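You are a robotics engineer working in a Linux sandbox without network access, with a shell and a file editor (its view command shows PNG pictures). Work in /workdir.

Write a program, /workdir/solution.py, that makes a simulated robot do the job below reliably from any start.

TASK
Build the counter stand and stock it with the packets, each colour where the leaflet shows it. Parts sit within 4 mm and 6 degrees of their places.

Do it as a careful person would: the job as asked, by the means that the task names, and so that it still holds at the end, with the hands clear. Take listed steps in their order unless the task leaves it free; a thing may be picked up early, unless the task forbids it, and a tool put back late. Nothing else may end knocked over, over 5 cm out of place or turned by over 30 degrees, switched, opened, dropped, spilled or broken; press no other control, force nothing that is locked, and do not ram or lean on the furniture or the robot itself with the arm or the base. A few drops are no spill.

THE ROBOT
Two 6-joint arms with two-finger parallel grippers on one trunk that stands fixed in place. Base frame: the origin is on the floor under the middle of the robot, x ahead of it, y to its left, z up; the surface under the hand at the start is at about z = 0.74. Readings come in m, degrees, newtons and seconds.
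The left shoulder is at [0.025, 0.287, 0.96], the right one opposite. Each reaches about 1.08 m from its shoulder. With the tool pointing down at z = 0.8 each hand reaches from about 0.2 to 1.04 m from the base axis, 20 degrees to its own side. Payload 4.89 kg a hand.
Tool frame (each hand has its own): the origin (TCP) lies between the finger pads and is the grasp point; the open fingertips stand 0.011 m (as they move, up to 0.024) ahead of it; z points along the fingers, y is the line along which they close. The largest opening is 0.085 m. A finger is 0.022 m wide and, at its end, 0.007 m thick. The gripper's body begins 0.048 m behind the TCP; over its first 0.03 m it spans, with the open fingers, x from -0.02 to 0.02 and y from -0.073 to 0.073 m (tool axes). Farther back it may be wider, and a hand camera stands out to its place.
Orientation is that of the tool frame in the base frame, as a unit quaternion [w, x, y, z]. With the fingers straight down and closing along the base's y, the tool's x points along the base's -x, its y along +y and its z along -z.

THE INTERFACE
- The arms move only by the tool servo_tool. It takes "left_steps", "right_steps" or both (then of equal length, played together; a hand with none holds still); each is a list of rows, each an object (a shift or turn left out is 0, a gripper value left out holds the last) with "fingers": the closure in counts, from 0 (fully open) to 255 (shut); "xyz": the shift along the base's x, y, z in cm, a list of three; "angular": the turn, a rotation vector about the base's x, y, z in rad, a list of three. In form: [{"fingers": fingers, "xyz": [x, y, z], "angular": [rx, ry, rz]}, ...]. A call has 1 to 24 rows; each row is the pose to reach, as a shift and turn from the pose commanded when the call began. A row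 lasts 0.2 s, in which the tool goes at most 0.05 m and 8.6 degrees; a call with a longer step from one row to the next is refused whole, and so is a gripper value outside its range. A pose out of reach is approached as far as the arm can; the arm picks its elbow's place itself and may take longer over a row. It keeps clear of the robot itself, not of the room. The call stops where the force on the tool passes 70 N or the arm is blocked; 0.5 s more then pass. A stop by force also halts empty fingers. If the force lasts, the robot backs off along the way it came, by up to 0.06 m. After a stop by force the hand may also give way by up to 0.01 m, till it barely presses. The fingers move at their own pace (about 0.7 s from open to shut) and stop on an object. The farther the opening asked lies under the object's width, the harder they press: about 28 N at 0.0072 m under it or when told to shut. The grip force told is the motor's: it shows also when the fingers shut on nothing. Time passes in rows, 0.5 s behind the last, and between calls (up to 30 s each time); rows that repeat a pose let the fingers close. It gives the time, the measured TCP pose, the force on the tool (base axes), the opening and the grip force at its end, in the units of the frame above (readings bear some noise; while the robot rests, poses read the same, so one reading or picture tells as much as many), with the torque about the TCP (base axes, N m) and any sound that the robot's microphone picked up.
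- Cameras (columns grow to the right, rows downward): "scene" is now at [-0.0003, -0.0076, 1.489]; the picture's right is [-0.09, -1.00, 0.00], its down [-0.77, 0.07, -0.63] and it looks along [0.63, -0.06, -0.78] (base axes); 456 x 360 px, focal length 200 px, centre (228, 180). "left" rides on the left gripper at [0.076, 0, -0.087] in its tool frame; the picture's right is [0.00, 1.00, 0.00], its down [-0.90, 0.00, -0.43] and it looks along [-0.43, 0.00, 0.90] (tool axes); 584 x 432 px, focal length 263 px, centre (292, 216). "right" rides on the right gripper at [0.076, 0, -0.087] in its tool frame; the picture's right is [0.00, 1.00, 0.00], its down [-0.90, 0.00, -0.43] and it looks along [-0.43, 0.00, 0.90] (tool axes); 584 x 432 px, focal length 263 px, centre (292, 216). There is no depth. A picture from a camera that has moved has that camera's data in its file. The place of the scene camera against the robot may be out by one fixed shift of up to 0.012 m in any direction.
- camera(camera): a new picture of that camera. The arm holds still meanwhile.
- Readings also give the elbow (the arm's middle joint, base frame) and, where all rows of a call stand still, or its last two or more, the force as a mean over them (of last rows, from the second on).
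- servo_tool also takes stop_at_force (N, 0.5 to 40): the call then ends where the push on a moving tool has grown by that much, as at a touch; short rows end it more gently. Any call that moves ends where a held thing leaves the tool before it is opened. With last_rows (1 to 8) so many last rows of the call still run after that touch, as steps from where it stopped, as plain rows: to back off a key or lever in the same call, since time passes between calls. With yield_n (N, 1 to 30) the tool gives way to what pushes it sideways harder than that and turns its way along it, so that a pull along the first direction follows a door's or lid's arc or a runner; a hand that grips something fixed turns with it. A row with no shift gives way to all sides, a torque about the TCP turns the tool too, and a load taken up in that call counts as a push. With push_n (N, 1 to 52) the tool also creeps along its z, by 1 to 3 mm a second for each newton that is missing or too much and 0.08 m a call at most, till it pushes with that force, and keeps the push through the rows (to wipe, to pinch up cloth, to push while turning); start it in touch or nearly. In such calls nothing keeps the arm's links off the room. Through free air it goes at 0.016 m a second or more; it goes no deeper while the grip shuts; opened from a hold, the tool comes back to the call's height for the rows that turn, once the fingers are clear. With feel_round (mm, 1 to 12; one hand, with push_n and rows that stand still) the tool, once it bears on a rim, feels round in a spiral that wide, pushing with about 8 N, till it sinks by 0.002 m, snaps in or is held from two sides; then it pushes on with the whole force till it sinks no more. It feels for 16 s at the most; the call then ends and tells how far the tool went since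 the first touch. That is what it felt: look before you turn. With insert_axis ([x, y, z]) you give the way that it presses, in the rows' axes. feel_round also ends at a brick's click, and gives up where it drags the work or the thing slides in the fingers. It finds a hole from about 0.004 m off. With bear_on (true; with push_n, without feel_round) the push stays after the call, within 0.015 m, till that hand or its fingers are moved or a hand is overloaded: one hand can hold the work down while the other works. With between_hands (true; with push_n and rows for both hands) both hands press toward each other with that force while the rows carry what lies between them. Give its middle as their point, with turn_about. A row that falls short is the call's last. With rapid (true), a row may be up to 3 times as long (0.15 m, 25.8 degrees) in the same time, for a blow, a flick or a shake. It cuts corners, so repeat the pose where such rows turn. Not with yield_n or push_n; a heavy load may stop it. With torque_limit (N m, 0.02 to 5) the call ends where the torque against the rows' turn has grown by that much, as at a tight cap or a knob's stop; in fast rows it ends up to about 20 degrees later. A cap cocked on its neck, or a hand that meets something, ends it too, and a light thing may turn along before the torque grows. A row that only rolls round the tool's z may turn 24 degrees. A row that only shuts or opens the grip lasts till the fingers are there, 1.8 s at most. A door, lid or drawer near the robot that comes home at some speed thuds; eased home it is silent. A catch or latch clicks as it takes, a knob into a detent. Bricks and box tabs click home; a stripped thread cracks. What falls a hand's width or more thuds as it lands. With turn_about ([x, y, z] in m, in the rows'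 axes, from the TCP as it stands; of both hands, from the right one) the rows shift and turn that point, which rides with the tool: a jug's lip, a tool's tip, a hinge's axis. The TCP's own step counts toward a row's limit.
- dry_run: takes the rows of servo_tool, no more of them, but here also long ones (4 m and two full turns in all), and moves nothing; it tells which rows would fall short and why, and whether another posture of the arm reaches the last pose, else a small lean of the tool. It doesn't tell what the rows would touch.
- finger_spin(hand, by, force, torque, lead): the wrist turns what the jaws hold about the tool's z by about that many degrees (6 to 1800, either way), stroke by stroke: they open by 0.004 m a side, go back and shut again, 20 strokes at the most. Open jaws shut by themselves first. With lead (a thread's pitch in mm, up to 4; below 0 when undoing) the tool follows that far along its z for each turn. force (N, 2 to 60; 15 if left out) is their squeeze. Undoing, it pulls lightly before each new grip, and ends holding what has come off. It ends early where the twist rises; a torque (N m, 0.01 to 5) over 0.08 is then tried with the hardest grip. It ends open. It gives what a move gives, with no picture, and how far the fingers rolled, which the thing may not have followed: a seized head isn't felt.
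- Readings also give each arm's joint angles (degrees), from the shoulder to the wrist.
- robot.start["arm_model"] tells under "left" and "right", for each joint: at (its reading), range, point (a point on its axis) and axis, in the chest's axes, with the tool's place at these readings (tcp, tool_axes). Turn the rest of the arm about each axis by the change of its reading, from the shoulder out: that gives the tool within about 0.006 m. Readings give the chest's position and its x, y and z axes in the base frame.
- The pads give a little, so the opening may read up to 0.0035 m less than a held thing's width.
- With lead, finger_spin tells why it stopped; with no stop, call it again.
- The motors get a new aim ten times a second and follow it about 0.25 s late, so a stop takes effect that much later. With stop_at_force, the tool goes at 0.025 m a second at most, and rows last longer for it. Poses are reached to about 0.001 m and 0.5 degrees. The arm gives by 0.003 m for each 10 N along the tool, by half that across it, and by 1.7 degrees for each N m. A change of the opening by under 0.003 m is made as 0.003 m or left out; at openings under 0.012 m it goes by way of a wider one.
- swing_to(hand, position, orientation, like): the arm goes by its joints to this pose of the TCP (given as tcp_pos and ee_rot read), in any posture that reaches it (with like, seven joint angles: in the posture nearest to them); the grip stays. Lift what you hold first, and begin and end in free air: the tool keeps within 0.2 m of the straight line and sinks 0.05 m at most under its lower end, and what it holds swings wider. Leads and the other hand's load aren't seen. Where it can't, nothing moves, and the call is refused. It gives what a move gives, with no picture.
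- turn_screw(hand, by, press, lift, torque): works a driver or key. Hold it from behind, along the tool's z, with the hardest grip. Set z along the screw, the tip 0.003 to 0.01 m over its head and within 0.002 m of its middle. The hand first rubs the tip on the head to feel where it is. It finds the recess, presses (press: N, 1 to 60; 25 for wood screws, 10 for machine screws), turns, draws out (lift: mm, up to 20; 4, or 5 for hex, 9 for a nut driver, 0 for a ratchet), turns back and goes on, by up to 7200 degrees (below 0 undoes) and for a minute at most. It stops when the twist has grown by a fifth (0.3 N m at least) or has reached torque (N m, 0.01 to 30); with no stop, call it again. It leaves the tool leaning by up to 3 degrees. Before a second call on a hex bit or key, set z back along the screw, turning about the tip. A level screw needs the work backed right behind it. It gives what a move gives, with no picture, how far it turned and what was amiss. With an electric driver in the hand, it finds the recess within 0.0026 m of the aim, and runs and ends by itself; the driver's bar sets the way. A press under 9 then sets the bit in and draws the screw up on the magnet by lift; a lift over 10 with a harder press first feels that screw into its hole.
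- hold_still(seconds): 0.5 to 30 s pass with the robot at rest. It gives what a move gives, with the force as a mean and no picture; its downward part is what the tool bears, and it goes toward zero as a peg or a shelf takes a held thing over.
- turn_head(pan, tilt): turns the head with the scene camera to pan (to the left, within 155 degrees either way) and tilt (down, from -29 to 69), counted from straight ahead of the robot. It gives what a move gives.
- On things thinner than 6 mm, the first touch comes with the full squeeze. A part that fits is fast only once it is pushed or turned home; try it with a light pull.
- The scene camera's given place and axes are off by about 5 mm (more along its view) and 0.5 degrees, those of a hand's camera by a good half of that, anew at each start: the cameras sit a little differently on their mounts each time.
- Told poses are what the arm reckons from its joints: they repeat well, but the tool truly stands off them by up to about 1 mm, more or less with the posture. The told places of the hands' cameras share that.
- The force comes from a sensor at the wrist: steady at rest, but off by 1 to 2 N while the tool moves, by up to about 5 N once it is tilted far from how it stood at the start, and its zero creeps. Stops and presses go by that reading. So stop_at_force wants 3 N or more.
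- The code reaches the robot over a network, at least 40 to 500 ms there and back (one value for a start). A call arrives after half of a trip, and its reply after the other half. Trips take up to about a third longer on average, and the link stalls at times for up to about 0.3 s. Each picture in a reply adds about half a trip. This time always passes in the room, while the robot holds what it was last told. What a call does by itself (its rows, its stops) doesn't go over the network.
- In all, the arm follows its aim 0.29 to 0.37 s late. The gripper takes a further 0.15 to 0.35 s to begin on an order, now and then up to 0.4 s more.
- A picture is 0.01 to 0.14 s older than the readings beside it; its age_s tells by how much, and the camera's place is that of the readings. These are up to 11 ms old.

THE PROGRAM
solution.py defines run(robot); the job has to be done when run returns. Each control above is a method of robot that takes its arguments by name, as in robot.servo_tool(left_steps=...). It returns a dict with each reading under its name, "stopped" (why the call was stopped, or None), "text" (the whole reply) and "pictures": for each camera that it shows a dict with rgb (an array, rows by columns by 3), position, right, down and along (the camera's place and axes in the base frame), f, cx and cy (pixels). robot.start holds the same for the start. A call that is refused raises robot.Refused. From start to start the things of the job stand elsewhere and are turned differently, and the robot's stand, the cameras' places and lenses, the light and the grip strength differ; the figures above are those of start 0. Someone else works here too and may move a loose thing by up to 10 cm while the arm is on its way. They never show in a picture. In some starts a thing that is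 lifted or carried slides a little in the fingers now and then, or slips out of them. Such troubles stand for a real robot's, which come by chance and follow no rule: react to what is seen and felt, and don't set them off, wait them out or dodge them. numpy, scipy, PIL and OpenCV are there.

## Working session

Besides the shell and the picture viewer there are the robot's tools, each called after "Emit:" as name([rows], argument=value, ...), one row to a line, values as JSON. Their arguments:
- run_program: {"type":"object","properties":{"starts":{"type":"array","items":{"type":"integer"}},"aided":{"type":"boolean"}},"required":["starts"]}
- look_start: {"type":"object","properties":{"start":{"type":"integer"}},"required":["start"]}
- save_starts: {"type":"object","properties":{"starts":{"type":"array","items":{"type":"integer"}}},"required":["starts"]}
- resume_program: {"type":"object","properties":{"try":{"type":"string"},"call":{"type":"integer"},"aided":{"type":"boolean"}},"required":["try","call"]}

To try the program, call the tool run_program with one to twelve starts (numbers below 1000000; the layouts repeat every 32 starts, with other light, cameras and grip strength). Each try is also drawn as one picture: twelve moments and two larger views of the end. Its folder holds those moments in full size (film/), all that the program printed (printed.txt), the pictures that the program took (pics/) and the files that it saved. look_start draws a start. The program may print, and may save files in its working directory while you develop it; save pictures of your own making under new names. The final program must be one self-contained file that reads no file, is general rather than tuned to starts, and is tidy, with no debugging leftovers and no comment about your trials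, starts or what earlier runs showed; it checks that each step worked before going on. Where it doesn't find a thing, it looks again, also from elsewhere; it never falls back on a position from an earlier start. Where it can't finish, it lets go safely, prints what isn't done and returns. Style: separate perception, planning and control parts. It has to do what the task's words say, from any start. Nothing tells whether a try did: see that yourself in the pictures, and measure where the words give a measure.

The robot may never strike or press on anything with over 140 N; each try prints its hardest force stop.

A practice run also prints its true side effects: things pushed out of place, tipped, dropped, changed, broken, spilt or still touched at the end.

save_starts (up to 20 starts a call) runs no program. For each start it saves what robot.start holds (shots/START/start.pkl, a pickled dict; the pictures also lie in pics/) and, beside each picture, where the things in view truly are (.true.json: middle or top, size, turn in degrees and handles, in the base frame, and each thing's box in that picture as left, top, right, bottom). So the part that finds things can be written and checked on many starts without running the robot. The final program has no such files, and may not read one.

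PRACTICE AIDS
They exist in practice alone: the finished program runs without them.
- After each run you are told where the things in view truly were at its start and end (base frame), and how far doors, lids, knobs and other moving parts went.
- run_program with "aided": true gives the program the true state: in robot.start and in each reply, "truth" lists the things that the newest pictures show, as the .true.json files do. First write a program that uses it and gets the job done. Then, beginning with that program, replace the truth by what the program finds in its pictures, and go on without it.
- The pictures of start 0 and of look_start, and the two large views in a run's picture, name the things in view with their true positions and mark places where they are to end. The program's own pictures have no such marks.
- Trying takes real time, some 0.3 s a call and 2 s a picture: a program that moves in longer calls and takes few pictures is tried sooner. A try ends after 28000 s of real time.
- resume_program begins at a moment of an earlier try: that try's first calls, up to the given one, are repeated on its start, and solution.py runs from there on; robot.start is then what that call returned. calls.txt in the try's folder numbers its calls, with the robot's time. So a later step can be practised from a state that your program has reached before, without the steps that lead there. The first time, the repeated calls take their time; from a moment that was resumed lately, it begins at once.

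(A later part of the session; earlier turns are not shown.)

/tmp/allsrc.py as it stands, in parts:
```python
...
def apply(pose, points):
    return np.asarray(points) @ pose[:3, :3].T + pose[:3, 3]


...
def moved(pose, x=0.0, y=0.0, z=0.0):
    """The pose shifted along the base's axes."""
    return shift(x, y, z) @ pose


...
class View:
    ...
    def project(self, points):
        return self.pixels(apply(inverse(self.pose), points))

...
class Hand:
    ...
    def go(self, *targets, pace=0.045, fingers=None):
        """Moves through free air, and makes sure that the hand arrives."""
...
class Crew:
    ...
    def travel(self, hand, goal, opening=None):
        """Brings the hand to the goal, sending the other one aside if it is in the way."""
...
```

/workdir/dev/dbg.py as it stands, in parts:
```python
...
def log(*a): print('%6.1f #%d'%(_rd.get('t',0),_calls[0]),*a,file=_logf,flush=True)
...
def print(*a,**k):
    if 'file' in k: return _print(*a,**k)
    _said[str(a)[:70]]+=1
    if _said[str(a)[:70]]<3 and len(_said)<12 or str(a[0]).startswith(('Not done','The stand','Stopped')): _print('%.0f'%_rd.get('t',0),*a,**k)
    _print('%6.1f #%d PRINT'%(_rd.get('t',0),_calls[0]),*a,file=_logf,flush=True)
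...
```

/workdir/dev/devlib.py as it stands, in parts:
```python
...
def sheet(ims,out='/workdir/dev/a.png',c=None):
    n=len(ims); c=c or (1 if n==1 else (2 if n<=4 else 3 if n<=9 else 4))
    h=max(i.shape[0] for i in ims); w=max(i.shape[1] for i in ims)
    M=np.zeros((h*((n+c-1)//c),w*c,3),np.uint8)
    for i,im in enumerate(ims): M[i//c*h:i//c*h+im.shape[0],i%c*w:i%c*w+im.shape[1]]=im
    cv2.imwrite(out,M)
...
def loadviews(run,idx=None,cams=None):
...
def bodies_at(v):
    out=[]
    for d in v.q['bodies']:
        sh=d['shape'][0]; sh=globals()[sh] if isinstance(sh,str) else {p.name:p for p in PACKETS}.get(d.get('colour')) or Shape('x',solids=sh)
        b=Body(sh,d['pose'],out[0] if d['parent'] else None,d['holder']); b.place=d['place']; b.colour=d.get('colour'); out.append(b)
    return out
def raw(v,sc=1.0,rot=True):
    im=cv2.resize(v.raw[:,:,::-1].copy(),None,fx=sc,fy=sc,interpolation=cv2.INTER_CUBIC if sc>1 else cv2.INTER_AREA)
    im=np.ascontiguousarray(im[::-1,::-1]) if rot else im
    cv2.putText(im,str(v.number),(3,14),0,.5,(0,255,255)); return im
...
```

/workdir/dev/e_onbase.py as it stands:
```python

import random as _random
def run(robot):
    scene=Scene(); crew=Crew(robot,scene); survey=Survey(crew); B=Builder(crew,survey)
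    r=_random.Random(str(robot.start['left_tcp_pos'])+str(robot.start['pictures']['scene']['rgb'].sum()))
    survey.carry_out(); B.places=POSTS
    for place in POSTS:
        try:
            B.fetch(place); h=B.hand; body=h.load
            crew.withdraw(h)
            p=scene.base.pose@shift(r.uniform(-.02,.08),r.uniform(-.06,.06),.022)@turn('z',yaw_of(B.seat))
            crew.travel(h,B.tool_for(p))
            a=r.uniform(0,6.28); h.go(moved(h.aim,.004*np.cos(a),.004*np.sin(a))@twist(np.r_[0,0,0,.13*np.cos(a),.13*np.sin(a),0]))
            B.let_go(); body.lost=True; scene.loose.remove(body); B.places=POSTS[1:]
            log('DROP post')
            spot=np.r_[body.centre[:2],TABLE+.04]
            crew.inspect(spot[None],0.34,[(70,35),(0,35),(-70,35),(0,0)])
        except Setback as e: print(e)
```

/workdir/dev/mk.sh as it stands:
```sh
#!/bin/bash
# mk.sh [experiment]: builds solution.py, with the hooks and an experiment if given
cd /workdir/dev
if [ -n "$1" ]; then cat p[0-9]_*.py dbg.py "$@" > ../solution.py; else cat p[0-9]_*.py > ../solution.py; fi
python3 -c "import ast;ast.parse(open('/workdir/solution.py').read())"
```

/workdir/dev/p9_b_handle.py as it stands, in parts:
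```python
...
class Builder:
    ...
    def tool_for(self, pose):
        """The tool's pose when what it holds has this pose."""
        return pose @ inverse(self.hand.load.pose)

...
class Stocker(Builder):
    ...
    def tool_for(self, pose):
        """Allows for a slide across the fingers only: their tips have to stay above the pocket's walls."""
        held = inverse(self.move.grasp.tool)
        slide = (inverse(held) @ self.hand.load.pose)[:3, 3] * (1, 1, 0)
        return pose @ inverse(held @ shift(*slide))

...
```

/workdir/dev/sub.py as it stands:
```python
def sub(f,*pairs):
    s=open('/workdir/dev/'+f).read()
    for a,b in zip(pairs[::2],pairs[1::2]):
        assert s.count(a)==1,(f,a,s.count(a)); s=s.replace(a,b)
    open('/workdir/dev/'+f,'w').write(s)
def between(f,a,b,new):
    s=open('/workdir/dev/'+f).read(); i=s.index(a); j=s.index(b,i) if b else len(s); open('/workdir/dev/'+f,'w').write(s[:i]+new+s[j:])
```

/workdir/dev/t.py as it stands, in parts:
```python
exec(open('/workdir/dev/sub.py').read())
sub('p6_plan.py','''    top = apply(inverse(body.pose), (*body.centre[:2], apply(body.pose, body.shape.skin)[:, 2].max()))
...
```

Emit:
run_program(starts=[160,161,162,163,164,165], aided=true)

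```text
start 160: the program crashed; ended at 87 s after 38 calls; force stops 0; side effects: stand post is still touched; picture: runs/028_start160/film.png
truly, at the start (base frame, m): stand base middle [0.655, -0.115, 0.761], turned -90.0 degrees; stepped side middle [0.629, 0.339, 0.791], turned -93.0 degrees; pocket shelf middle [0.682, 0.211, 0.751], turned -3.0 degrees; sign post middle [0.779, 0.33, 0.81], turned -93.0 degrees; stepped side middle [0.627, 0.299, 0.791], turned -93.0 degrees; pocket shelf middle [0.676, 0.108, 0.751], turned -3.0 degrees; sign post middle [0.777, 0.29, 0.81], turned -93.0 degrees; header sign middle [0.805, -0.415, 0.774], turned -90.0 degrees; shop packet middle [0.566, -0.396, 0.753], turned -75.0 degrees; shop packet middle [0.729, -0.329, 0.753], turned -90.0 degrees; shop packet middle [0.386, -0.392, 0.749], turned -100.0 degrees; shop packet middle [0.647, -0.499, 0.753], turned -95.0 degrees; shop packet middle [0.479, -0.327, 0.749], turned -1.0 degrees; shop packet middle [0.647, -0.414, 0.753], turned -85.0 degrees; shop packet middle [0.729, -0.499, 0.753], turned -95.0 degrees; shop packet middle [0.647, -0.329, 0.753], turned -90.0 degrees
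truly, at the end (base frame, m): stand base middle [0.655, -0.115, 0.761], turned -90.0 degrees; stepped side middle [0.629, 0.339, 0.791], turned -93.0 degrees; pocket shelf middle [0.682, 0.211, 0.751], turned -3.0 degrees; sign post middle [0.779, 0.33, 0.81], turned -93.0 degrees; stepped side middle [0.627, 0.299, 0.791], turned -93.0 degrees; pocket shelf middle [0.676, 0.108, 0.751], turned -3.0 degrees; sign post middle [0.423, 0.295, 1.006], turned -9.0 degrees; header sign middle [0.805, -0.415, 0.774], turned -90.0 degrees; shop packet middle [0.566, -0.396, 0.753], turned -75.0 degrees; shop packet middle [0.729, -0.329, 0.753], turned -90.0 degrees; shop packet middle [0.386, -0.392, 0.749], turned -100.0 degrees; shop packet middle [0.647, -0.499, 0.753], turned -95.0 degrees; shop packet middle [0.479, -0.327, 0.749], turned -1.0 degrees; shop packet middle [0.647, -0.414, 0.753], turned -85.0 degrees; shop packet middle [0.729, -0.499, 0.753], turned -95.0 degrees; shop packet middle [0.647, -0.329, 0.753], turned -90.0 degrees
87 no clear way for the left hand
Traceback (most recent call last):
  File "solution.py", line 2434, in run
    B.fetch(place); h=B.hand; body=h.load
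    ~~~~~~~^^^^^^^
  File "solution.py", line 2402, in g
    try: return f(*a,**k)
                ~^^^^^^^^
  File "solution.py", line 1966, in fetch
    self.locate(body)
    ~~~~~~~~~~~^^^^^^
  File "solution.py", line 1988, in locate
    while (body.lost or not self.survey.examine(body)) and not self.survey.seek(body):
                                                               ~~~~~~~~~~~~~~~~^^^^^^
  File "solution.py", line 2402, in g
    try: return f(*a,**k)
                ~^^^^^^^^
  File "solution.py", line 1811, in seek
    last, spot = body.pose, np.r_[np.clip(body.centre[:2], *self.scene.area), TABLE + 0.04]
                                          ^^^^^^^^^^^
  File "solution.py", line 552, in centre
    return apply(self.lying, self.shape.middle)
                 ^^^^^^^^^^
  File "solution.py", line 548, in lying
    return self.pose_with({})
           ~~~~~~~~~~~~~~^^^^
  File "solution.py", line 537, in pose_with
    return tools[self.holder] @ self.pose
           ~~~~~^^^^^^^^^^^^^
KeyError: 'left'

start 161: the program crashed; ended at 86 s after 38 calls; force stops 0; side effects: stand post is still touched; picture: runs/028_start161/film.png
truly, at the start (base frame, m): stand base middle [0.663, -0.065, 0.761], turned -88.0 degrees; stepped side middle [0.613, 0.382, 0.791], turned -89.0 degrees; pocket shelf middle [0.674, 0.258, 0.751], turned 1.0 degrees; sign post middle [0.763, 0.383, 0.81], turned -89.0 degrees; stepped side middle [0.614, 0.342, 0.791], turned -89.0 degrees; pocket shelf middle [0.675, 0.155, 0.751], turned 1.0 degrees; sign post middle [0.764, 0.343, 0.81], turned -89.0 degrees; header sign middle [0.805, -0.365, 0.774], turned -90.0 degrees; shop packet middle [0.486, -0.47, 0.749], turned -180.0 degrees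; shop packet middle [0.729, -0.28, 0.753], turned -90.0 degrees; shop packet middle [0.565, -0.365, 0.753], turned -85.0 degrees; shop packet middle [0.647, -0.45, 0.753], turned -95.0 degrees; shop packet middle [0.481, -0.379, 0.75], turned 25.0 degrees; shop packet middle [0.647, -0.365, 0.753], turned -85.0 degrees; shop packet middle [0.729, -0.45, 0.753], turned -95.0 degrees; shop packet middle [0.647, -0.28, 0.753], turned -90.0 degrees
truly, at the end (base frame, m): stand base middle [0.663, -0.065, 0.761], turned -88.0 degrees; stepped side middle [0.613, 0.382, 0.791], turned -89.0 degrees; pocket shelf middle [0.674, 0.258, 0.751], turned 1.0 degrees; sign post middle [0.763, 0.383, 0.81], turned -89.0 degrees; stepped side middle [0.614, 0.342, 0.791], turned -89.0 degrees; pocket shelf middle [0.675, 0.155, 0.751], turned 1.0 degrees; sign post middle [0.432, 0.335, 1.003], turned -31.0 degrees; header sign middle [0.805, -0.365, 0.774], turned -90.0 degrees; shop packet middle [0.486, -0.47, 0.749], turned -180.0 degrees; shop packet middle [0.729, -0.28, 0.753], turned -90.0 degrees; shop packet middle [0.565, -0.365, 0.753], turned -85.0 degrees; shop packet middle [0.647, -0.45, 0.753], turned -95.0 degrees; shop packet middle [0.481, -0.379, 0.75], turned 25.0 degrees; shop packet middle [0.647, -0.365, 0.753], turned -85.0 degrees; shop packet middle [0.729, -0.45, 0.753], turned -95.0 degrees; shop packet middle [0.647, -0.28, 0.753], turned -90.0 degrees
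86 no clear way for the left hand
Traceback (most recent call last):
  File "solution.py", line 2434, in run
    B.fetch(place); h=B.hand; body=h.load
    ~~~~~~~^^^^^^^
  File "solution.py", line 2402, in g
    try: return f(*a,**k)
                ~^^^^^^^^
  File "solution.py", line 1966, in fetch
    self.locate(body)
    ~~~~~~~~~~~^^^^^^
  File "solution.py", line 1988, in locate
    while (body.lost or not self.survey.examine(body)) and not self.survey.seek(body):
                                                               ~~~~~~~~~~~~~~~~^^^^^^
  File "solution.py", line 2402, in g
    try: return f(*a,**k)
                ~^^^^^^^^
  File "solution.py", line 1811, in seek
    last, spot = body.pose, np.r_[np.clip(body.centre[:2], *self.scene.area), TABLE + 0.04]
                                          ^^^^^^^^^^^
  File "solution.py", line 552, in centre
    return apply(self.lying, self.shape.middle)
                 ^^^^^^^^^^
  File "solution.py", line 548, in lying
    return self.pose_with({})
           ~~~~~~~~~~~~~~^^^^
  File "solution.py", line 537, in pose_with
    return tools[self.holder] @ self.pose
           ~~~~~^^^^^^^^^^^^^
KeyError: 'left'

start 162: the program crashed; ended at 104 s after 38 calls; force stops 0; side effects: stand post is still touched; picture: runs/028_start162/film.png
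truly, at the start (base frame, m): stand base middle [0.717, -0.114, 0.761], turned -95.0 degrees; stepped side middle [0.671, 0.34, 0.791], turned -92.0 degrees; pocket shelf middle [0.727, 0.214, 0.751], turned -2.0 degrees; sign post middle [0.821, 0.335, 0.81], turned -92.0 degrees; stepped side middle [0.67, 0.3, 0.791], turned -92.0 degrees; pocket shelf middle [0.723, 0.111, 0.751], turned -2.0 degrees; sign post middle [0.819, 0.295, 0.81], turned -92.0 degrees; header sign middle [0.855, -0.415, 0.774], turned -90.0 degrees; shop packet middle [0.469, -0.331, 0.749], turned 105.0 degrees; shop packet middle [0.779, -0.33, 0.753], turned -90.0 degrees; shop packet middle [0.611, -0.327, 0.753], turned -28.0 degrees; shop packet middle [0.697, -0.5, 0.753], turned -95.0 degrees; shop packet middle [0.489, -0.517, 0.749], turned -32.0 degrees; shop packet middle [0.697, -0.415, 0.753], turned -85.0 degrees; shop packet middle [0.779, -0.5, 0.753], turned -95.0 degrees; shop packet middle [0.697, -0.33, 0.753], turned -90.0 degrees
truly, at the end (base frame, m): stand base middle [0.717, -0.114, 0.761], turned -95.0 degrees; stepped side middle [0.671, 0.34, 0.791], turned -92.0 degrees; pocket shelf middle [0.727, 0.214, 0.751], turned -2.0 degrees; sign post middle [0.821, 0.335, 0.81], turned -92.0 degrees; stepped side middle [0.67, 0.3, 0.791], turned -92.0 degrees; pocket shelf middle [0.723, 0.111, 0.751], turned -2.0 degrees; sign post middle [0.416, 0.315, 1.012], turned -92.0 degrees; header sign middle [0.855, -0.415, 0.774], turned -90.0 degrees; shop packet middle [0.469, -0.331, 0.749], turned 105.0 degrees; shop packet middle [0.779, -0.33, 0.753], turned -90.0 degrees; shop packet middle [0.611, -0.327, 0.753], turned -28.0 degrees; shop packet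 middle [0.697, -0.5, 0.753], turned -95.0 degrees; shop packet middle [0.489, -0.517, 0.749], turned -32.0 degrees; shop packet middle [0.697, -0.415, 0.753], turned -85.0 degrees; shop packet middle [0.779, -0.5, 0.753], turned -95.0 degrees; shop packet middle [0.697, -0.33, 0.753], turned -90.0 degrees
104 no clear way for the left hand
Traceback (most recent call last):
  File "solution.py", line 2434, in run
    B.fetch(place); h=B.hand; body=h.load
    ~~~~~~~^^^^^^^
  File "solution.py", line 2402, in g
    try: return f(*a,**k)
                ~^^^^^^^^
  File "solution.py", line 1966, in fetch
    self.locate(body)
    ~~~~~~~~~~~^^^^^^
  File "solution.py", line 1988, in locate
    while (body.lost or not self.survey.examine(body)) and not self.survey.seek(body):
                                                               ~~~~~~~~~~~~~~~~^^^^^^
  File "solution.py", line 2402, in g
    try: return f(*a,**k)
                ~^^^^^^^^
  File "solution.py", line 1811, in seek
    last, spot = body.pose, np.r_[np.clip(body.centre[:2], *self.scene.area), TABLE + 0.04]
                                          ^^^^^^^^^^^
  File "solution.py", line 552, in centre
    return apply(self.lying, self.shape.middle)
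                 ^^^^^^^^^^
  File "solution.py", line 548, in lying
    return self.pose_with({})
           ~~~~~~~~~~~~~~^^^^
  File "solution.py", line 537, in pose_with
    return tools[self.holder] @ self.pose
           ~~~~~^^^^^^^^^^^^^
KeyError: 'left'

start 163: the program crashed; ended at 87 s after 38 calls; force stops 0; side effects: stand post is still touched; picture: runs/028_start163/film.png
truly, at the start (base frame, m): stand base middle [0.755, -0.015, 0.761], turned -90.0 degrees; stepped side middle [0.722, 0.429, 0.791], turned -92.0 degrees; pocket shelf middle [0.778, 0.304, 0.751], turned -2.0 degrees; sign post middle [0.872, 0.425, 0.81], turned -92.0 degrees; stepped side middle [0.721, 0.389, 0.791], turned -92.0 degrees; pocket shelf middle [0.775, 0.201, 0.751], turned -2.0 degrees; sign post middle [0.871, 0.385, 0.81], turned -92.0 degrees; header sign middle [0.905, -0.315, 0.774], turned -90.0 degrees; shop packet middle [0.665, -0.4, 0.753], turned -95.0 degrees; shop packet middle [0.829, -0.23, 0.753], turned -90.0 degrees; shop packet middle [0.583, -0.238, 0.751], turned 134.0 degrees; shop packet middle [0.747, -0.4, 0.753], turned -95.0 degrees; shop packet middle [0.541, -0.384, 0.749], turned 122.0 degrees; shop packet middle [0.747, -0.315, 0.753], turned -85.0 degrees; shop packet middle [0.829, -0.4, 0.753], turned -95.0 degrees; shop packet middle [0.747, -0.23, 0.753], turned -90.0 degrees
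truly, at the end (base frame, m): stand base middle [0.755, -0.015, 0.761], turned -90.0 degrees; stepped side middle [0.722, 0.429, 0.791], turned -92.0 degrees; pocket shelf middle [0.778, 0.304, 0.751], turned -2.0 degrees; sign post middle [0.872, 0.425, 0.81], turned -92.0 degrees; stepped side middle [0.721, 0.389, 0.791], turned -92.0 degrees; pocket shelf middle [0.775, 0.201, 0.751], turned -2.0 degrees; sign post middle [0.422, 0.396, 1.006], turned -130.0 degrees; header sign middle [0.905, -0.315, 0.774], turned -90.0 degrees; shop packet middle [0.665, -0.4, 0.753], turned -95.0 degrees; shop packet middle [0.829, -0.23, 0.753], turned -90.0 degrees; shop packet middle [0.583, -0.238, 0.751], turned 134.0 degrees; shop packet middle [0.747, -0.4, 0.753], turned -95.0 degrees; shop packet middle [0.541, -0.384, 0.749], turned 122.0 degrees; shop packet middle [0.747, -0.315, 0.753], turned -85.0 degrees; shop packet middle [0.829, -0.4, 0.753], turned -95.0 degrees; shop packet middle [0.747, -0.23, 0.753], turned -90.0 degrees
88 no clear way for the left hand
Traceback (most recent call last):
  File "solution.py", line 2434, in run
    B.fetch(place); h=B.hand; body=h.load
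    ~~~~~~~^^^^^^^
  File "solution.py", line 2402, in g
    try: return f(*a,**k)
                ~^^^^^^^^
  File "solution.py", line 1966, in fetch
    self.locate(body)
    ~~~~~~~~~~~^^^^^^
  File "solution.py", line 1988, in locate
    while (body.lost or not self.survey.examine(body)) and not self.survey.seek(body):
                                                               ~~~~~~~~~~~~~~~~^^^^^^
  File "solution.py", line 2402, in g
    try: return f(*a,**k)
                ~^^^^^^^^
  File "solution.py", line 1811, in seek
    last, spot = body.pose, np.r_[np.clip(body.centre[:2], *self.scene.area), TABLE + 0.04]
                                          ^^^^^^^^^^^
  File "solution.py", line 552, in centre
    return apply(self.lying, self.shape.middle)
                 ^^^^^^^^^^
  File "solution.py", line 548, in lying
    return self.pose_with({})
           ~~~~~~~~~~~~~~^^^^
  File "solution.py", line 537, in pose_with
    return tools[self.holder] @ self.pose
           ~~~~~^^^^^^^^^^^^^
KeyError: 'left'

start 164: the program crashed; ended at 85 s after 38 calls; force stops 0; side effects: stand post is still touched; picture: runs/028_start164/film.png
truly, at the start (base frame, m): stand base middle [0.615, -0.066, 0.761], turned -88.0 degrees; stepped side middle [0.572, 0.387, 0.791], turned -93.0 degrees; pocket shelf middle [0.627, 0.261, 0.751], turned -3.0 degrees; sign post middle [0.722, 0.381, 0.81], turned -93.0 degrees; stepped side middle [0.57, 0.347, 0.791], turned -93.0 degrees; pocket shelf middle [0.622, 0.158, 0.751], turned -3.0 degrees; sign post middle [0.72, 0.341, 0.81], turned -93.0 degrees; header sign middle [0.755, -0.365, 0.774], turned -90.0 degrees; shop packet middle [0.515, -0.45, 0.753], turned -95.0 degrees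; shop packet middle [0.679, -0.28, 0.753], turned -90.0 degrees; shop packet middle [0.405, -0.286, 0.749], turned -21.0 degrees; shop packet middle [0.597, -0.45, 0.753], turned -95.0 degrees; shop packet middle [0.499, -0.351, 0.753], turned 58.0 degrees; shop packet middle [0.597, -0.365, 0.753], turned -85.0 degrees; shop packet middle [0.679, -0.45, 0.753], turned -95.0 degrees; shop packet middle [0.597, -0.28, 0.753], turned -90.0 degrees
truly, at the end (base frame, m): stand base middle [0.615, -0.066, 0.761], turned -88.0 degrees; stepped side middle [0.572, 0.387, 0.791], turned -93.0 degrees; pocket shelf middle [0.627, 0.261, 0.751], turned -3.0 degrees; sign post middle [0.722, 0.381, 0.81], turned -93.0 degrees; stepped side middle [0.57, 0.347, 0.791], turned -93.0 degrees; pocket shelf middle [0.622, 0.158, 0.751], turned -3.0 degrees; sign post middle [0.43, 0.345, 1.003], turned -33.0 degrees; header sign middle [0.755, -0.365, 0.774], turned -90.0 degrees; shop packet middle [0.515, -0.45, 0.753], turned -95.0 degrees; shop packet middle [0.679, -0.28, 0.753], turned -90.0 degrees; shop packet middle [0.405, -0.286, 0.749], turned -21.0 degrees; shop packet middle [0.597, -0.45, 0.753], turned -95.0 degrees; shop packet middle [0.499, -0.351, 0.753], turned 58.0 degrees; shop packet middle [0.597, -0.365, 0.753], turned -85.0 degrees; shop packet middle [0.679, -0.45, 0.753], turned -95.0 degrees; shop packet middle [0.597, -0.28, 0.753], turned -90.0 degrees
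85 no clear way for the left hand
Traceback (most recent call last):
  File "solution.py", line 2434, in run
    B.fetch(place); h=B.hand; body=h.load
    ~~~~~~~^^^^^^^
  File "solution.py", line 2402, in g
    try: return f(*a,**k)
                ~^^^^^^^^
  File "solution.py", line 1966, in fetch
    self.locate(body)
    ~~~~~~~~~~~^^^^^^
  File "solution.py", line 1988, in locate
    while (body.lost or not self.survey.examine(body)) and not self.survey.seek(body):
                                                               ~~~~~~~~~~~~~~~~^^^^^^
  File "solution.py", line 2402, in g
    try: return f(*a,**k)
                ~^^^^^^^^
  File "solution.py", line 1811, in seek
    last, spot = body.pose, np.r_[np.clip(body.centre[:2], *self.scene.area), TABLE + 0.04]
                                          ^^^^^^^^^^^
  File "solution.py", line 552, in centre
    return apply(self.lying, self.shape.middle)
                 ^^^^^^^^^^
  File "solution.py", line 548, in lying
    return self.pose_with({})
           ~~~~~~~~~~~~~~^^^^
  File "solution.py", line 537, in pose_with
    return tools[self.holder] @ self.pose
           ~~~~~^^^^^^^^^^^^^
KeyError: 'left'

start 165: the program crashed; ended at 85 s after 38 calls; force stops 0; side effects: stand post is still touched; picture: runs/028_start165/film.png
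truly, at the start (base frame, m): stand base middle [0.612, -0.025, 0.761], turned -92.0 degrees; stepped side middle [0.56, 0.437, 0.791], turned -90.0 degrees; pocket shelf middle [0.62, 0.313, 0.751], turned 0.0 degrees; sign post middle [0.71, 0.437, 0.81], turned -90.0 degrees; stepped side middle [0.56, 0.397, 0.791], turned -90.0 degrees; pocket shelf middle [0.62, 0.21, 0.751], turned 0.0 degrees; sign post middle [0.71, 0.397, 0.81], turned -90.0 degrees; header sign middle [0.755, -0.315, 0.774], turned -90.0 degrees; shop packet middle [0.362, -0.438, 0.749], turned 83.0 degrees; shop packet middle [0.679, -0.23, 0.753], turned -90.0 degrees; shop packet middle [0.519, -0.376, 0.753], turned -86.0 degrees; shop packet middle [0.597, -0.4, 0.753], turned -95.0 degrees; shop packet middle [0.432, -0.255, 0.75], turned 139.0 degrees; shop packet middle [0.597, -0.315, 0.753], turned -85.0 degrees; shop packet middle [0.679, -0.4, 0.753], turned -95.0 degrees; shop packet middle [0.597, -0.23, 0.753], turned -90.0 degrees
truly, at the end (base frame, m): stand base middle [0.612, -0.025, 0.761], turned -92.0 degrees; stepped side middle [0.56, 0.437, 0.791], turned -90.0 degrees; pocket shelf middle [0.62, 0.313, 0.751], turned 0.0 degrees; sign post middle [0.71, 0.437, 0.81], turned -90.0 degrees; stepped side middle [0.56, 0.397, 0.791], turned -90.0 degrees; pocket shelf middle [0.62, 0.21, 0.751], turned 0.0 degrees; sign post middle [0.439, 0.409, 1.002], turned -30.0 degrees; header sign middle [0.755, -0.315, 0.774], turned -90.0 degrees; shop packet middle [0.362, -0.438, 0.749], turned 83.0 degrees; shop packet middle [0.679, -0.23, 0.753], turned -90.0 degrees; shop packet middle [0.519, -0.376, 0.753], turned -86.0 degrees; shop packet middle [0.597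, -0.4, 0.753], turned -95.0 degrees; shop packet middle [0.432, -0.255, 0.75], turned 139.0 degrees; shop packet middle [0.597, -0.315, 0.753], turned -85.0 degrees; shop packet middle [0.679, -0.4, 0.753], turned -95.0 degrees; shop packet middle [0.597, -0.23, 0.753], turned -90.0 degrees
85 no clear way for the left hand
Traceback (most recent call last):
  File "solution.py", line 2434, in run
    B.fetch(place); h=B.hand; body=h.load
    ~~~~~~~^^^^^^^
  File "solution.py", line 2402, in g
    try: return f(*a,**k)
                ~^^^^^^^^
  File "solution.py", line 1966, in fetch
    self.locate(body)
    ~~~~~~~~~~~^^^^^^
  File "solution.py", line 1988, in locate
    while (body.lost or not self.survey.examine(body)) and not self.survey.seek(body):
                                                               ~~~~~~~~~~~~~~~~^^^^^^
  File "solution.py", line 2402, in g
    try: return f(*a,**k)
                ~^^^^^^^^
  File "solution.py", line 1811, in seek
    last, spot = body.pose, np.r_[np.clip(body.centre[:2], *self.scene.area), TABLE + 0.04]
                                          ^^^^^^^^^^^
  File "solution.py", line 552, in centre
    return apply(self.lying, self.shape.middle)
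                 ^^^^^^^^^^
  File "solution.py", line 548, in lying
    return self.pose_with({})
           ~~~~~~~~~~~~~~^^^^
  File "solution.py", line 537, in pose_with
    return tools[self.holder] @ self.pose
           ~~~~~^^^^^^^^^^^^^
KeyError: 'left'
```

```bash
cd /workdir/dev; python3 - <<'E'
exec(open('/workdir/dev/sub.py').read())
sub('e_onbase.py',"crew.travel(h,B.tool_for(p))","crew.travel(h,moved(B.tool_for(p),z=.04)); h.go(B.tool_for(p))","except Setback as e: print(e)","except Setback as e: print(e); return")
E
./mk.sh e_onbase.py
```

```text
(no output)
```

Emit:
run_program(starts=[160,161,162,163,164], aided=true)

```text
start 160: the program ran to its end; ended at 161 s after 78 calls; force stops 0; side effects: none; picture: runs/029_start160/film.png
truly, at the start (base frame, m): stand base middle [0.655, -0.115, 0.761], turned -90.0 degrees; stepped side middle [0.629, 0.339, 0.791], turned -93.0 degrees; pocket shelf middle [0.682, 0.211, 0.751], turned -3.0 degrees; sign post middle [0.779, 0.33, 0.81], turned -93.0 degrees; stepped side middle [0.627, 0.299, 0.791], turned -93.0 degrees; pocket shelf middle [0.676, 0.108, 0.751], turned -3.0 degrees; sign post middle [0.777, 0.29, 0.81], turned -93.0 degrees; header sign middle [0.805, -0.415, 0.774], turned -90.0 degrees; shop packet middle [0.566, -0.396, 0.753], turned -75.0 degrees; shop packet middle [0.729, -0.329, 0.753], turned -90.0 degrees; shop packet middle [0.386, -0.392, 0.749], turned -100.0 degrees; shop packet middle [0.647, -0.499, 0.753], turned -95.0 degrees; shop packet middle [0.479, -0.327, 0.749], turned -1.0 degrees; shop packet middle [0.647, -0.414, 0.753], turned -85.0 degrees; shop packet middle [0.729, -0.499, 0.753], turned -95.0 degrees; shop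 packet middle [0.647, -0.329, 0.753], turned -90.0 degrees
truly, at the end (base frame, m): stand base middle [0.655, -0.115, 0.761], turned -90.0 degrees; stepped side middle [0.629, 0.339, 0.791], turned -93.0 degrees; pocket shelf middle [0.682, 0.211, 0.751], turned -3.0 degrees; sign post middle [0.709, -0.201, 0.76], turned 170.0 degrees; stepped side middle [0.627, 0.299, 0.791], turned -93.0 degrees; pocket shelf middle [0.676, 0.108, 0.751], turned -3.0 degrees; sign post middle [0.688, -0.111, 0.76], turned -170.0 degrees; header sign middle [0.805, -0.415, 0.774], turned -90.0 degrees; shop packet middle [0.566, -0.396, 0.753], turned -75.0 degrees; shop packet middle [0.729, -0.329, 0.753], turned -90.0 degrees; shop packet middle [0.647, -0.499, 0.753], turned -95.0 degrees; shop packet middle [0.479, -0.327, 0.749], turned -1.0 degrees; shop packet middle [0.647, -0.414, 0.753], turned -85.0 degrees; shop packet middle [0.729, -0.499, 0.753], turned -95.0 degrees; shop packet middle [0.647, -0.329, 0.753], turned -90.0 degrees; shop packet middle [0.729, -0.414, 0.753], turned -85.0 degrees

start 161: the program ran to its end; ended at 154 s after 76 calls; force stops 0; side effects: none; picture: runs/029_start161/film.png
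truly, at the start (base frame, m): stand base middle [0.663, -0.065, 0.761], turned -88.0 degrees; stepped side middle [0.613, 0.382, 0.791], turned -89.0 degrees; pocket shelf middle [0.674, 0.258, 0.751], turned 1.0 degrees; sign post middle [0.763, 0.383, 0.81], turned -89.0 degrees; stepped side middle [0.614, 0.342, 0.791], turned -89.0 degrees; pocket shelf middle [0.675, 0.155, 0.751], turned 1.0 degrees; sign post middle [0.764, 0.343, 0.81], turned -89.0 degrees; header sign middle [0.805, -0.365, 0.774], turned -90.0 degrees; shop packet middle [0.486, -0.47, 0.749], turned -180.0 degrees; shop packet middle [0.729, -0.28, 0.753], turned -90.0 degrees; shop packet middle [0.565, -0.365, 0.753], turned -85.0 degrees; shop packet middle [0.647, -0.45, 0.753], turned -95.0 degrees; shop packet middle [0.481, -0.379, 0.75], turned 25.0 degrees; shop packet middle [0.647, -0.365, 0.753], turned -85.0 degrees; shop packet middle [0.729, -0.45, 0.753], turned -95.0 degrees; shop packet middle [0.647, -0.28, 0.753], turned -90.0 degrees
truly, at the end (base frame, m): stand base middle [0.663, -0.065, 0.761], turned -88.0 degrees; stepped side middle [0.613, 0.382, 0.791], turned -89.0 degrees; pocket shelf middle [0.674, 0.258, 0.751], turned 1.0 degrees; sign post middle [0.791, -0.01, 0.761], turned -58.0 degrees; stepped side middle [0.613, 0.342, 0.791], turned -89.0 degrees; pocket shelf middle [0.675, 0.155, 0.751], turned 1.0 degrees; sign post middle [0.678, 0.004, 0.76], turned -95.0 degrees; header sign middle [0.805, -0.365, 0.774], turned -90.0 degrees; shop packet middle [0.729, -0.28, 0.753], turned -90.0 degrees; shop packet middle [0.565, -0.365, 0.753], turned -85.0 degrees; shop packet middle [0.481, -0.379, 0.75], turned 25.0 degrees; shop packet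 middle [0.647, -0.365, 0.753], turned -85.0 degrees; shop packet middle [0.647, -0.28, 0.753], turned -90.0 degrees; shop packet middle [0.729, -0.365, 0.753], turned -85.0 degrees; napkin middle [0.908, -0.025, 0.76], its own corners [[1.015, -0.065, 0.741], [0.966, 0.037, 0.741], [0.946, 0.047, 0.741], [0.782, -0.118, 0.755]], 26% lying open; stand parts tray middle [0.674, 0.26, 0.753], turned -89.0 degrees

start 162: the program ran to its end; ended at 193 s after 77 calls; force stops 0; side effects: none; picture: runs/029_start162/film.png
truly, at the start (base frame, m): stand base middle [0.717, -0.114, 0.761], turned -95.0 degrees; stepped side middle [0.671, 0.34, 0.791], turned -92.0 degrees; pocket shelf middle [0.727, 0.214, 0.751], turned -2.0 degrees; sign post middle [0.821, 0.335, 0.81], turned -92.0 degrees; stepped side middle [0.67, 0.3, 0.791], turned -92.0 degrees; pocket shelf middle [0.723, 0.111, 0.751], turned -2.0 degrees; sign post middle [0.819, 0.295, 0.81], turned -92.0 degrees; header sign middle [0.855, -0.415, 0.774], turned -90.0 degrees; shop packet middle [0.469, -0.331, 0.749], turned 105.0 degrees; shop packet middle [0.779, -0.33, 0.753], turned -90.0 degrees; shop packet middle [0.611, -0.327, 0.753], turned -28.0 degrees; shop packet middle [0.697, -0.5, 0.753], turned -95.0 degrees; shop packet middle [0.489, -0.517, 0.749], turned -32.0 degrees; shop packet middle [0.697, -0.415, 0.753], turned -85.0 degrees; shop packet middle [0.779, -0.5, 0.753], turned -95.0 degrees; shop packet middle [0.697, -0.33, 0.753], turned -90.0 degrees
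truly, at the end (base frame, m): stand base middle [0.717, -0.114, 0.761], turned -95.0 degrees; stepped side middle [0.671, 0.34, 0.791], turned -92.0 degrees; pocket shelf middle [0.727, 0.214, 0.751], turned -2.0 degrees; sign post middle [0.697, -0.09, 0.767], turned -113.0 degrees; stepped side middle [0.67, 0.3, 0.791], turned -92.0 degrees; pocket shelf middle [0.723, 0.111, 0.751], turned -2.0 degrees; sign post middle [0.746, -0.029, 0.76], turned -166.0 degrees; header sign middle [0.855, -0.415, 0.774], turned -90.0 degrees; shop packet middle [0.469, -0.331, 0.749], turned 105.0 degrees; shop packet middle [0.779, -0.33, 0.753], turned -90.0 degrees; shop packet middle [0.611, -0.327, 0.753], turned -28.0 degrees; shop packet middle [0.697, -0.5, 0.753], turned -95.0 degrees; shop packet middle [0.697, -0.415, 0.753], turned -85.0 degrees; shop packet middle [0.779, -0.5, 0.753], turned -95.0 degrees; shop packet middle [0.697, -0.33, 0.753], turned -90.0 degrees; shop packet middle [0.779, -0.415, 0.753], turned -85.0 degrees

start 163: the program ran to its end; ended at 154 s after 76 calls; force stops 0; side effects: none; picture: runs/029_start163/film.png
truly, at the start (base frame, m): stand base middle [0.755, -0.015, 0.761], turned -90.0 degrees; stepped side middle [0.722, 0.429, 0.791], turned -92.0 degrees; pocket shelf middle [0.778, 0.304, 0.751], turned -2.0 degrees; sign post middle [0.872, 0.425, 0.81], turned -92.0 degrees; stepped side middle [0.721, 0.389, 0.791], turned -92.0 degrees; pocket shelf middle [0.775, 0.201, 0.751], turned -2.0 degrees; sign post middle [0.871, 0.385, 0.81], turned -92.0 degrees; header sign middle [0.905, -0.315, 0.774], turned -90.0 degrees; shop packet middle [0.665, -0.4, 0.753], turned -95.0 degrees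; shop packet middle [0.829, -0.23, 0.753], turned -90.0 degrees; shop packet middle [0.583, -0.238, 0.751], turned 134.0 degrees; shop packet middle [0.747, -0.4, 0.753], turned -95.0 degrees; shop packet middle [0.541, -0.384, 0.749], turned 122.0 degrees; shop packet middle [0.747, -0.315, 0.753], turned -85.0 degrees; shop packet middle [0.829, -0.4, 0.753], turned -95.0 degrees; shop packet middle [0.747, -0.23, 0.753], turned -90.0 degrees
truly, at the end (base frame, m): stand base middle [0.755, -0.015, 0.761], turned -90.0 degrees; stepped side middle [0.722, 0.429, 0.791], turned -92.0 degrees; pocket shelf middle [0.778, 0.304, 0.751], turned -2.0 degrees; sign post middle [0.766, -0.006, 0.76], turned -104.0 degrees; stepped side middle [0.721, 0.389, 0.791], turned -92.0 degrees; pocket shelf middle [0.775, 0.201, 0.751], turned -2.0 degrees; sign post middle [0.802, 0.097, 0.76], turned 43.0 degrees; header sign middle [0.905, -0.315, 0.774], turned -90.0 degrees; shop packet middle [0.665, -0.4, 0.753], turned -95.0 degrees; shop packet middle [0.829, -0.23, 0.753], turned -90.0 degrees; shop packet middle [0.583, -0.238, 0.751], turned 134.0 degrees; shop packet middle [0.747, -0.4, 0.753], turned -95.0 degrees; shop packet middle [0.747, -0.315, 0.753], turned -85.0 degrees; shop packet middle [0.829, -0.4, 0.753], turned -95.0 degrees; shop packet middle [0.747, -0.23, 0.753], turned -90.0 degrees; shop packet middle [0.829, -0.315, 0.753], turned -85.0 degrees

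start 164: the program ran to its end; ended at 153 s after 75 calls; force stops 0; side effects: none; picture: runs/029_start164/film.png
truly, at the start (base frame, m): stand base middle [0.615, -0.066, 0.761], turned -88.0 degrees; stepped side middle [0.572, 0.387, 0.791], turned -93.0 degrees; pocket shelf middle [0.627, 0.261, 0.751], turned -3.0 degrees; sign post middle [0.722, 0.381, 0.81], turned -93.0 degrees; stepped side middle [0.57, 0.347, 0.791], turned -93.0 degrees; pocket shelf middle [0.622, 0.158, 0.751], turned -3.0 degrees; sign post middle [0.72, 0.341, 0.81], turned -93.0 degrees; header sign middle [0.755, -0.365, 0.774], turned -90.0 degrees; shop packet middle [0.515, -0.45, 0.753], turned -95.0 degrees; shop packet middle [0.679, -0.28, 0.753], turned -90.0 degrees; shop packet middle [0.405, -0.286, 0.749], turned -21.0 degrees; shop packet middle [0.597, -0.45, 0.753], turned -95.0 degrees; shop packet middle [0.499, -0.351, 0.753], turned 58.0 degrees; shop packet middle [0.597, -0.365, 0.753], turned -85.0 degrees; shop packet middle [0.679, -0.45, 0.753], turned -95.0 degrees; shop packet middle [0.597, -0.28, 0.753], turned -90.0 degrees
truly, at the end (base frame, m): stand base middle [0.615, -0.066, 0.761], turned -88.0 degrees; stepped side middle [0.572, 0.387, 0.791], turned -93.0 degrees; pocket shelf middle [0.627, 0.261, 0.751], turned -3.0 degrees; sign post middle [0.685, -0.127, 0.767], turned 86.0 degrees; stepped side middle [0.57, 0.347, 0.791], turned -93.0 degrees; pocket shelf middle [0.622, 0.158, 0.751], turned -3.0 degrees; sign post middle [0.673, -0.065, 0.76], turned 175.0 degrees; header sign middle [0.755, -0.365, 0.774], turned -90.0 degrees; shop packet middle [0.515, -0.45, 0.753], turned -95.0 degrees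; shop packet middle [0.679, -0.28, 0.753], turned -90.0 degrees; shop packet middle [0.405, -0.286, 0.749], turned -21.0 degrees; shop packet middle [0.597, -0.45, 0.753], turned -95.0 degrees; shop packet middle [0.499, -0.351, 0.753], turned 58.0 degrees; shop packet middle [0.597, -0.365, 0.753], turned -85.0 degrees; shop packet middle [0.679, -0.45, 0.753], turned -95.0 degrees; shop packet middle [0.597, -0.28, 0.753], turned -90.0 degrees
```

```bash
cd /workdir/dev; cat > t.py <<'E'
exec(open('/workdir/dev/devlib.py').read())
ims=[]
def last(run,n=4):
    k=len(glob.glob('/workdir/runs/%s_start%s/v[0-9][0-9][0-9]_*.pkl'%tuple(run.split(':')))); return list(range(k-n,k))
for run in ('029:160','029:162','029:163','029:164'):
    idx=last(run); V,_=loadviews(run,idx)
    for i in (idx[0],idx[3]):
        v=V[i]; B=bodies_at(v); c=v.project(apply(B[0].pose,[0.04,0,.02])).astype(int)
        g=np.log(v.image[...,0]+6); g=cv2.GaussianBlur(g,(0,0),0.8)
        th=cv2.morphologyEx(g,cv2.MORPH_TOPHAT,cv2.getStructuringElement(cv2.MORPH_ELLIPSE,(15,15)))
        for im in (v.raw[:,:,::-1],np.dstack([np.clip(th/0.3*255,0,255).astype(np.uint8)]*3)):
            im=cv2.copyMakeBorder(np.ascontiguousarray(im),130,130,130,130,0)[c[1]:c[1]+260,c[0]:c[0]+260]
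            ims.append(cv2.resize(im,None,fx=1.4,fy=1.4))
sheet(ims,c=4)
E
python3 t.py
```

```text
(no output)
```

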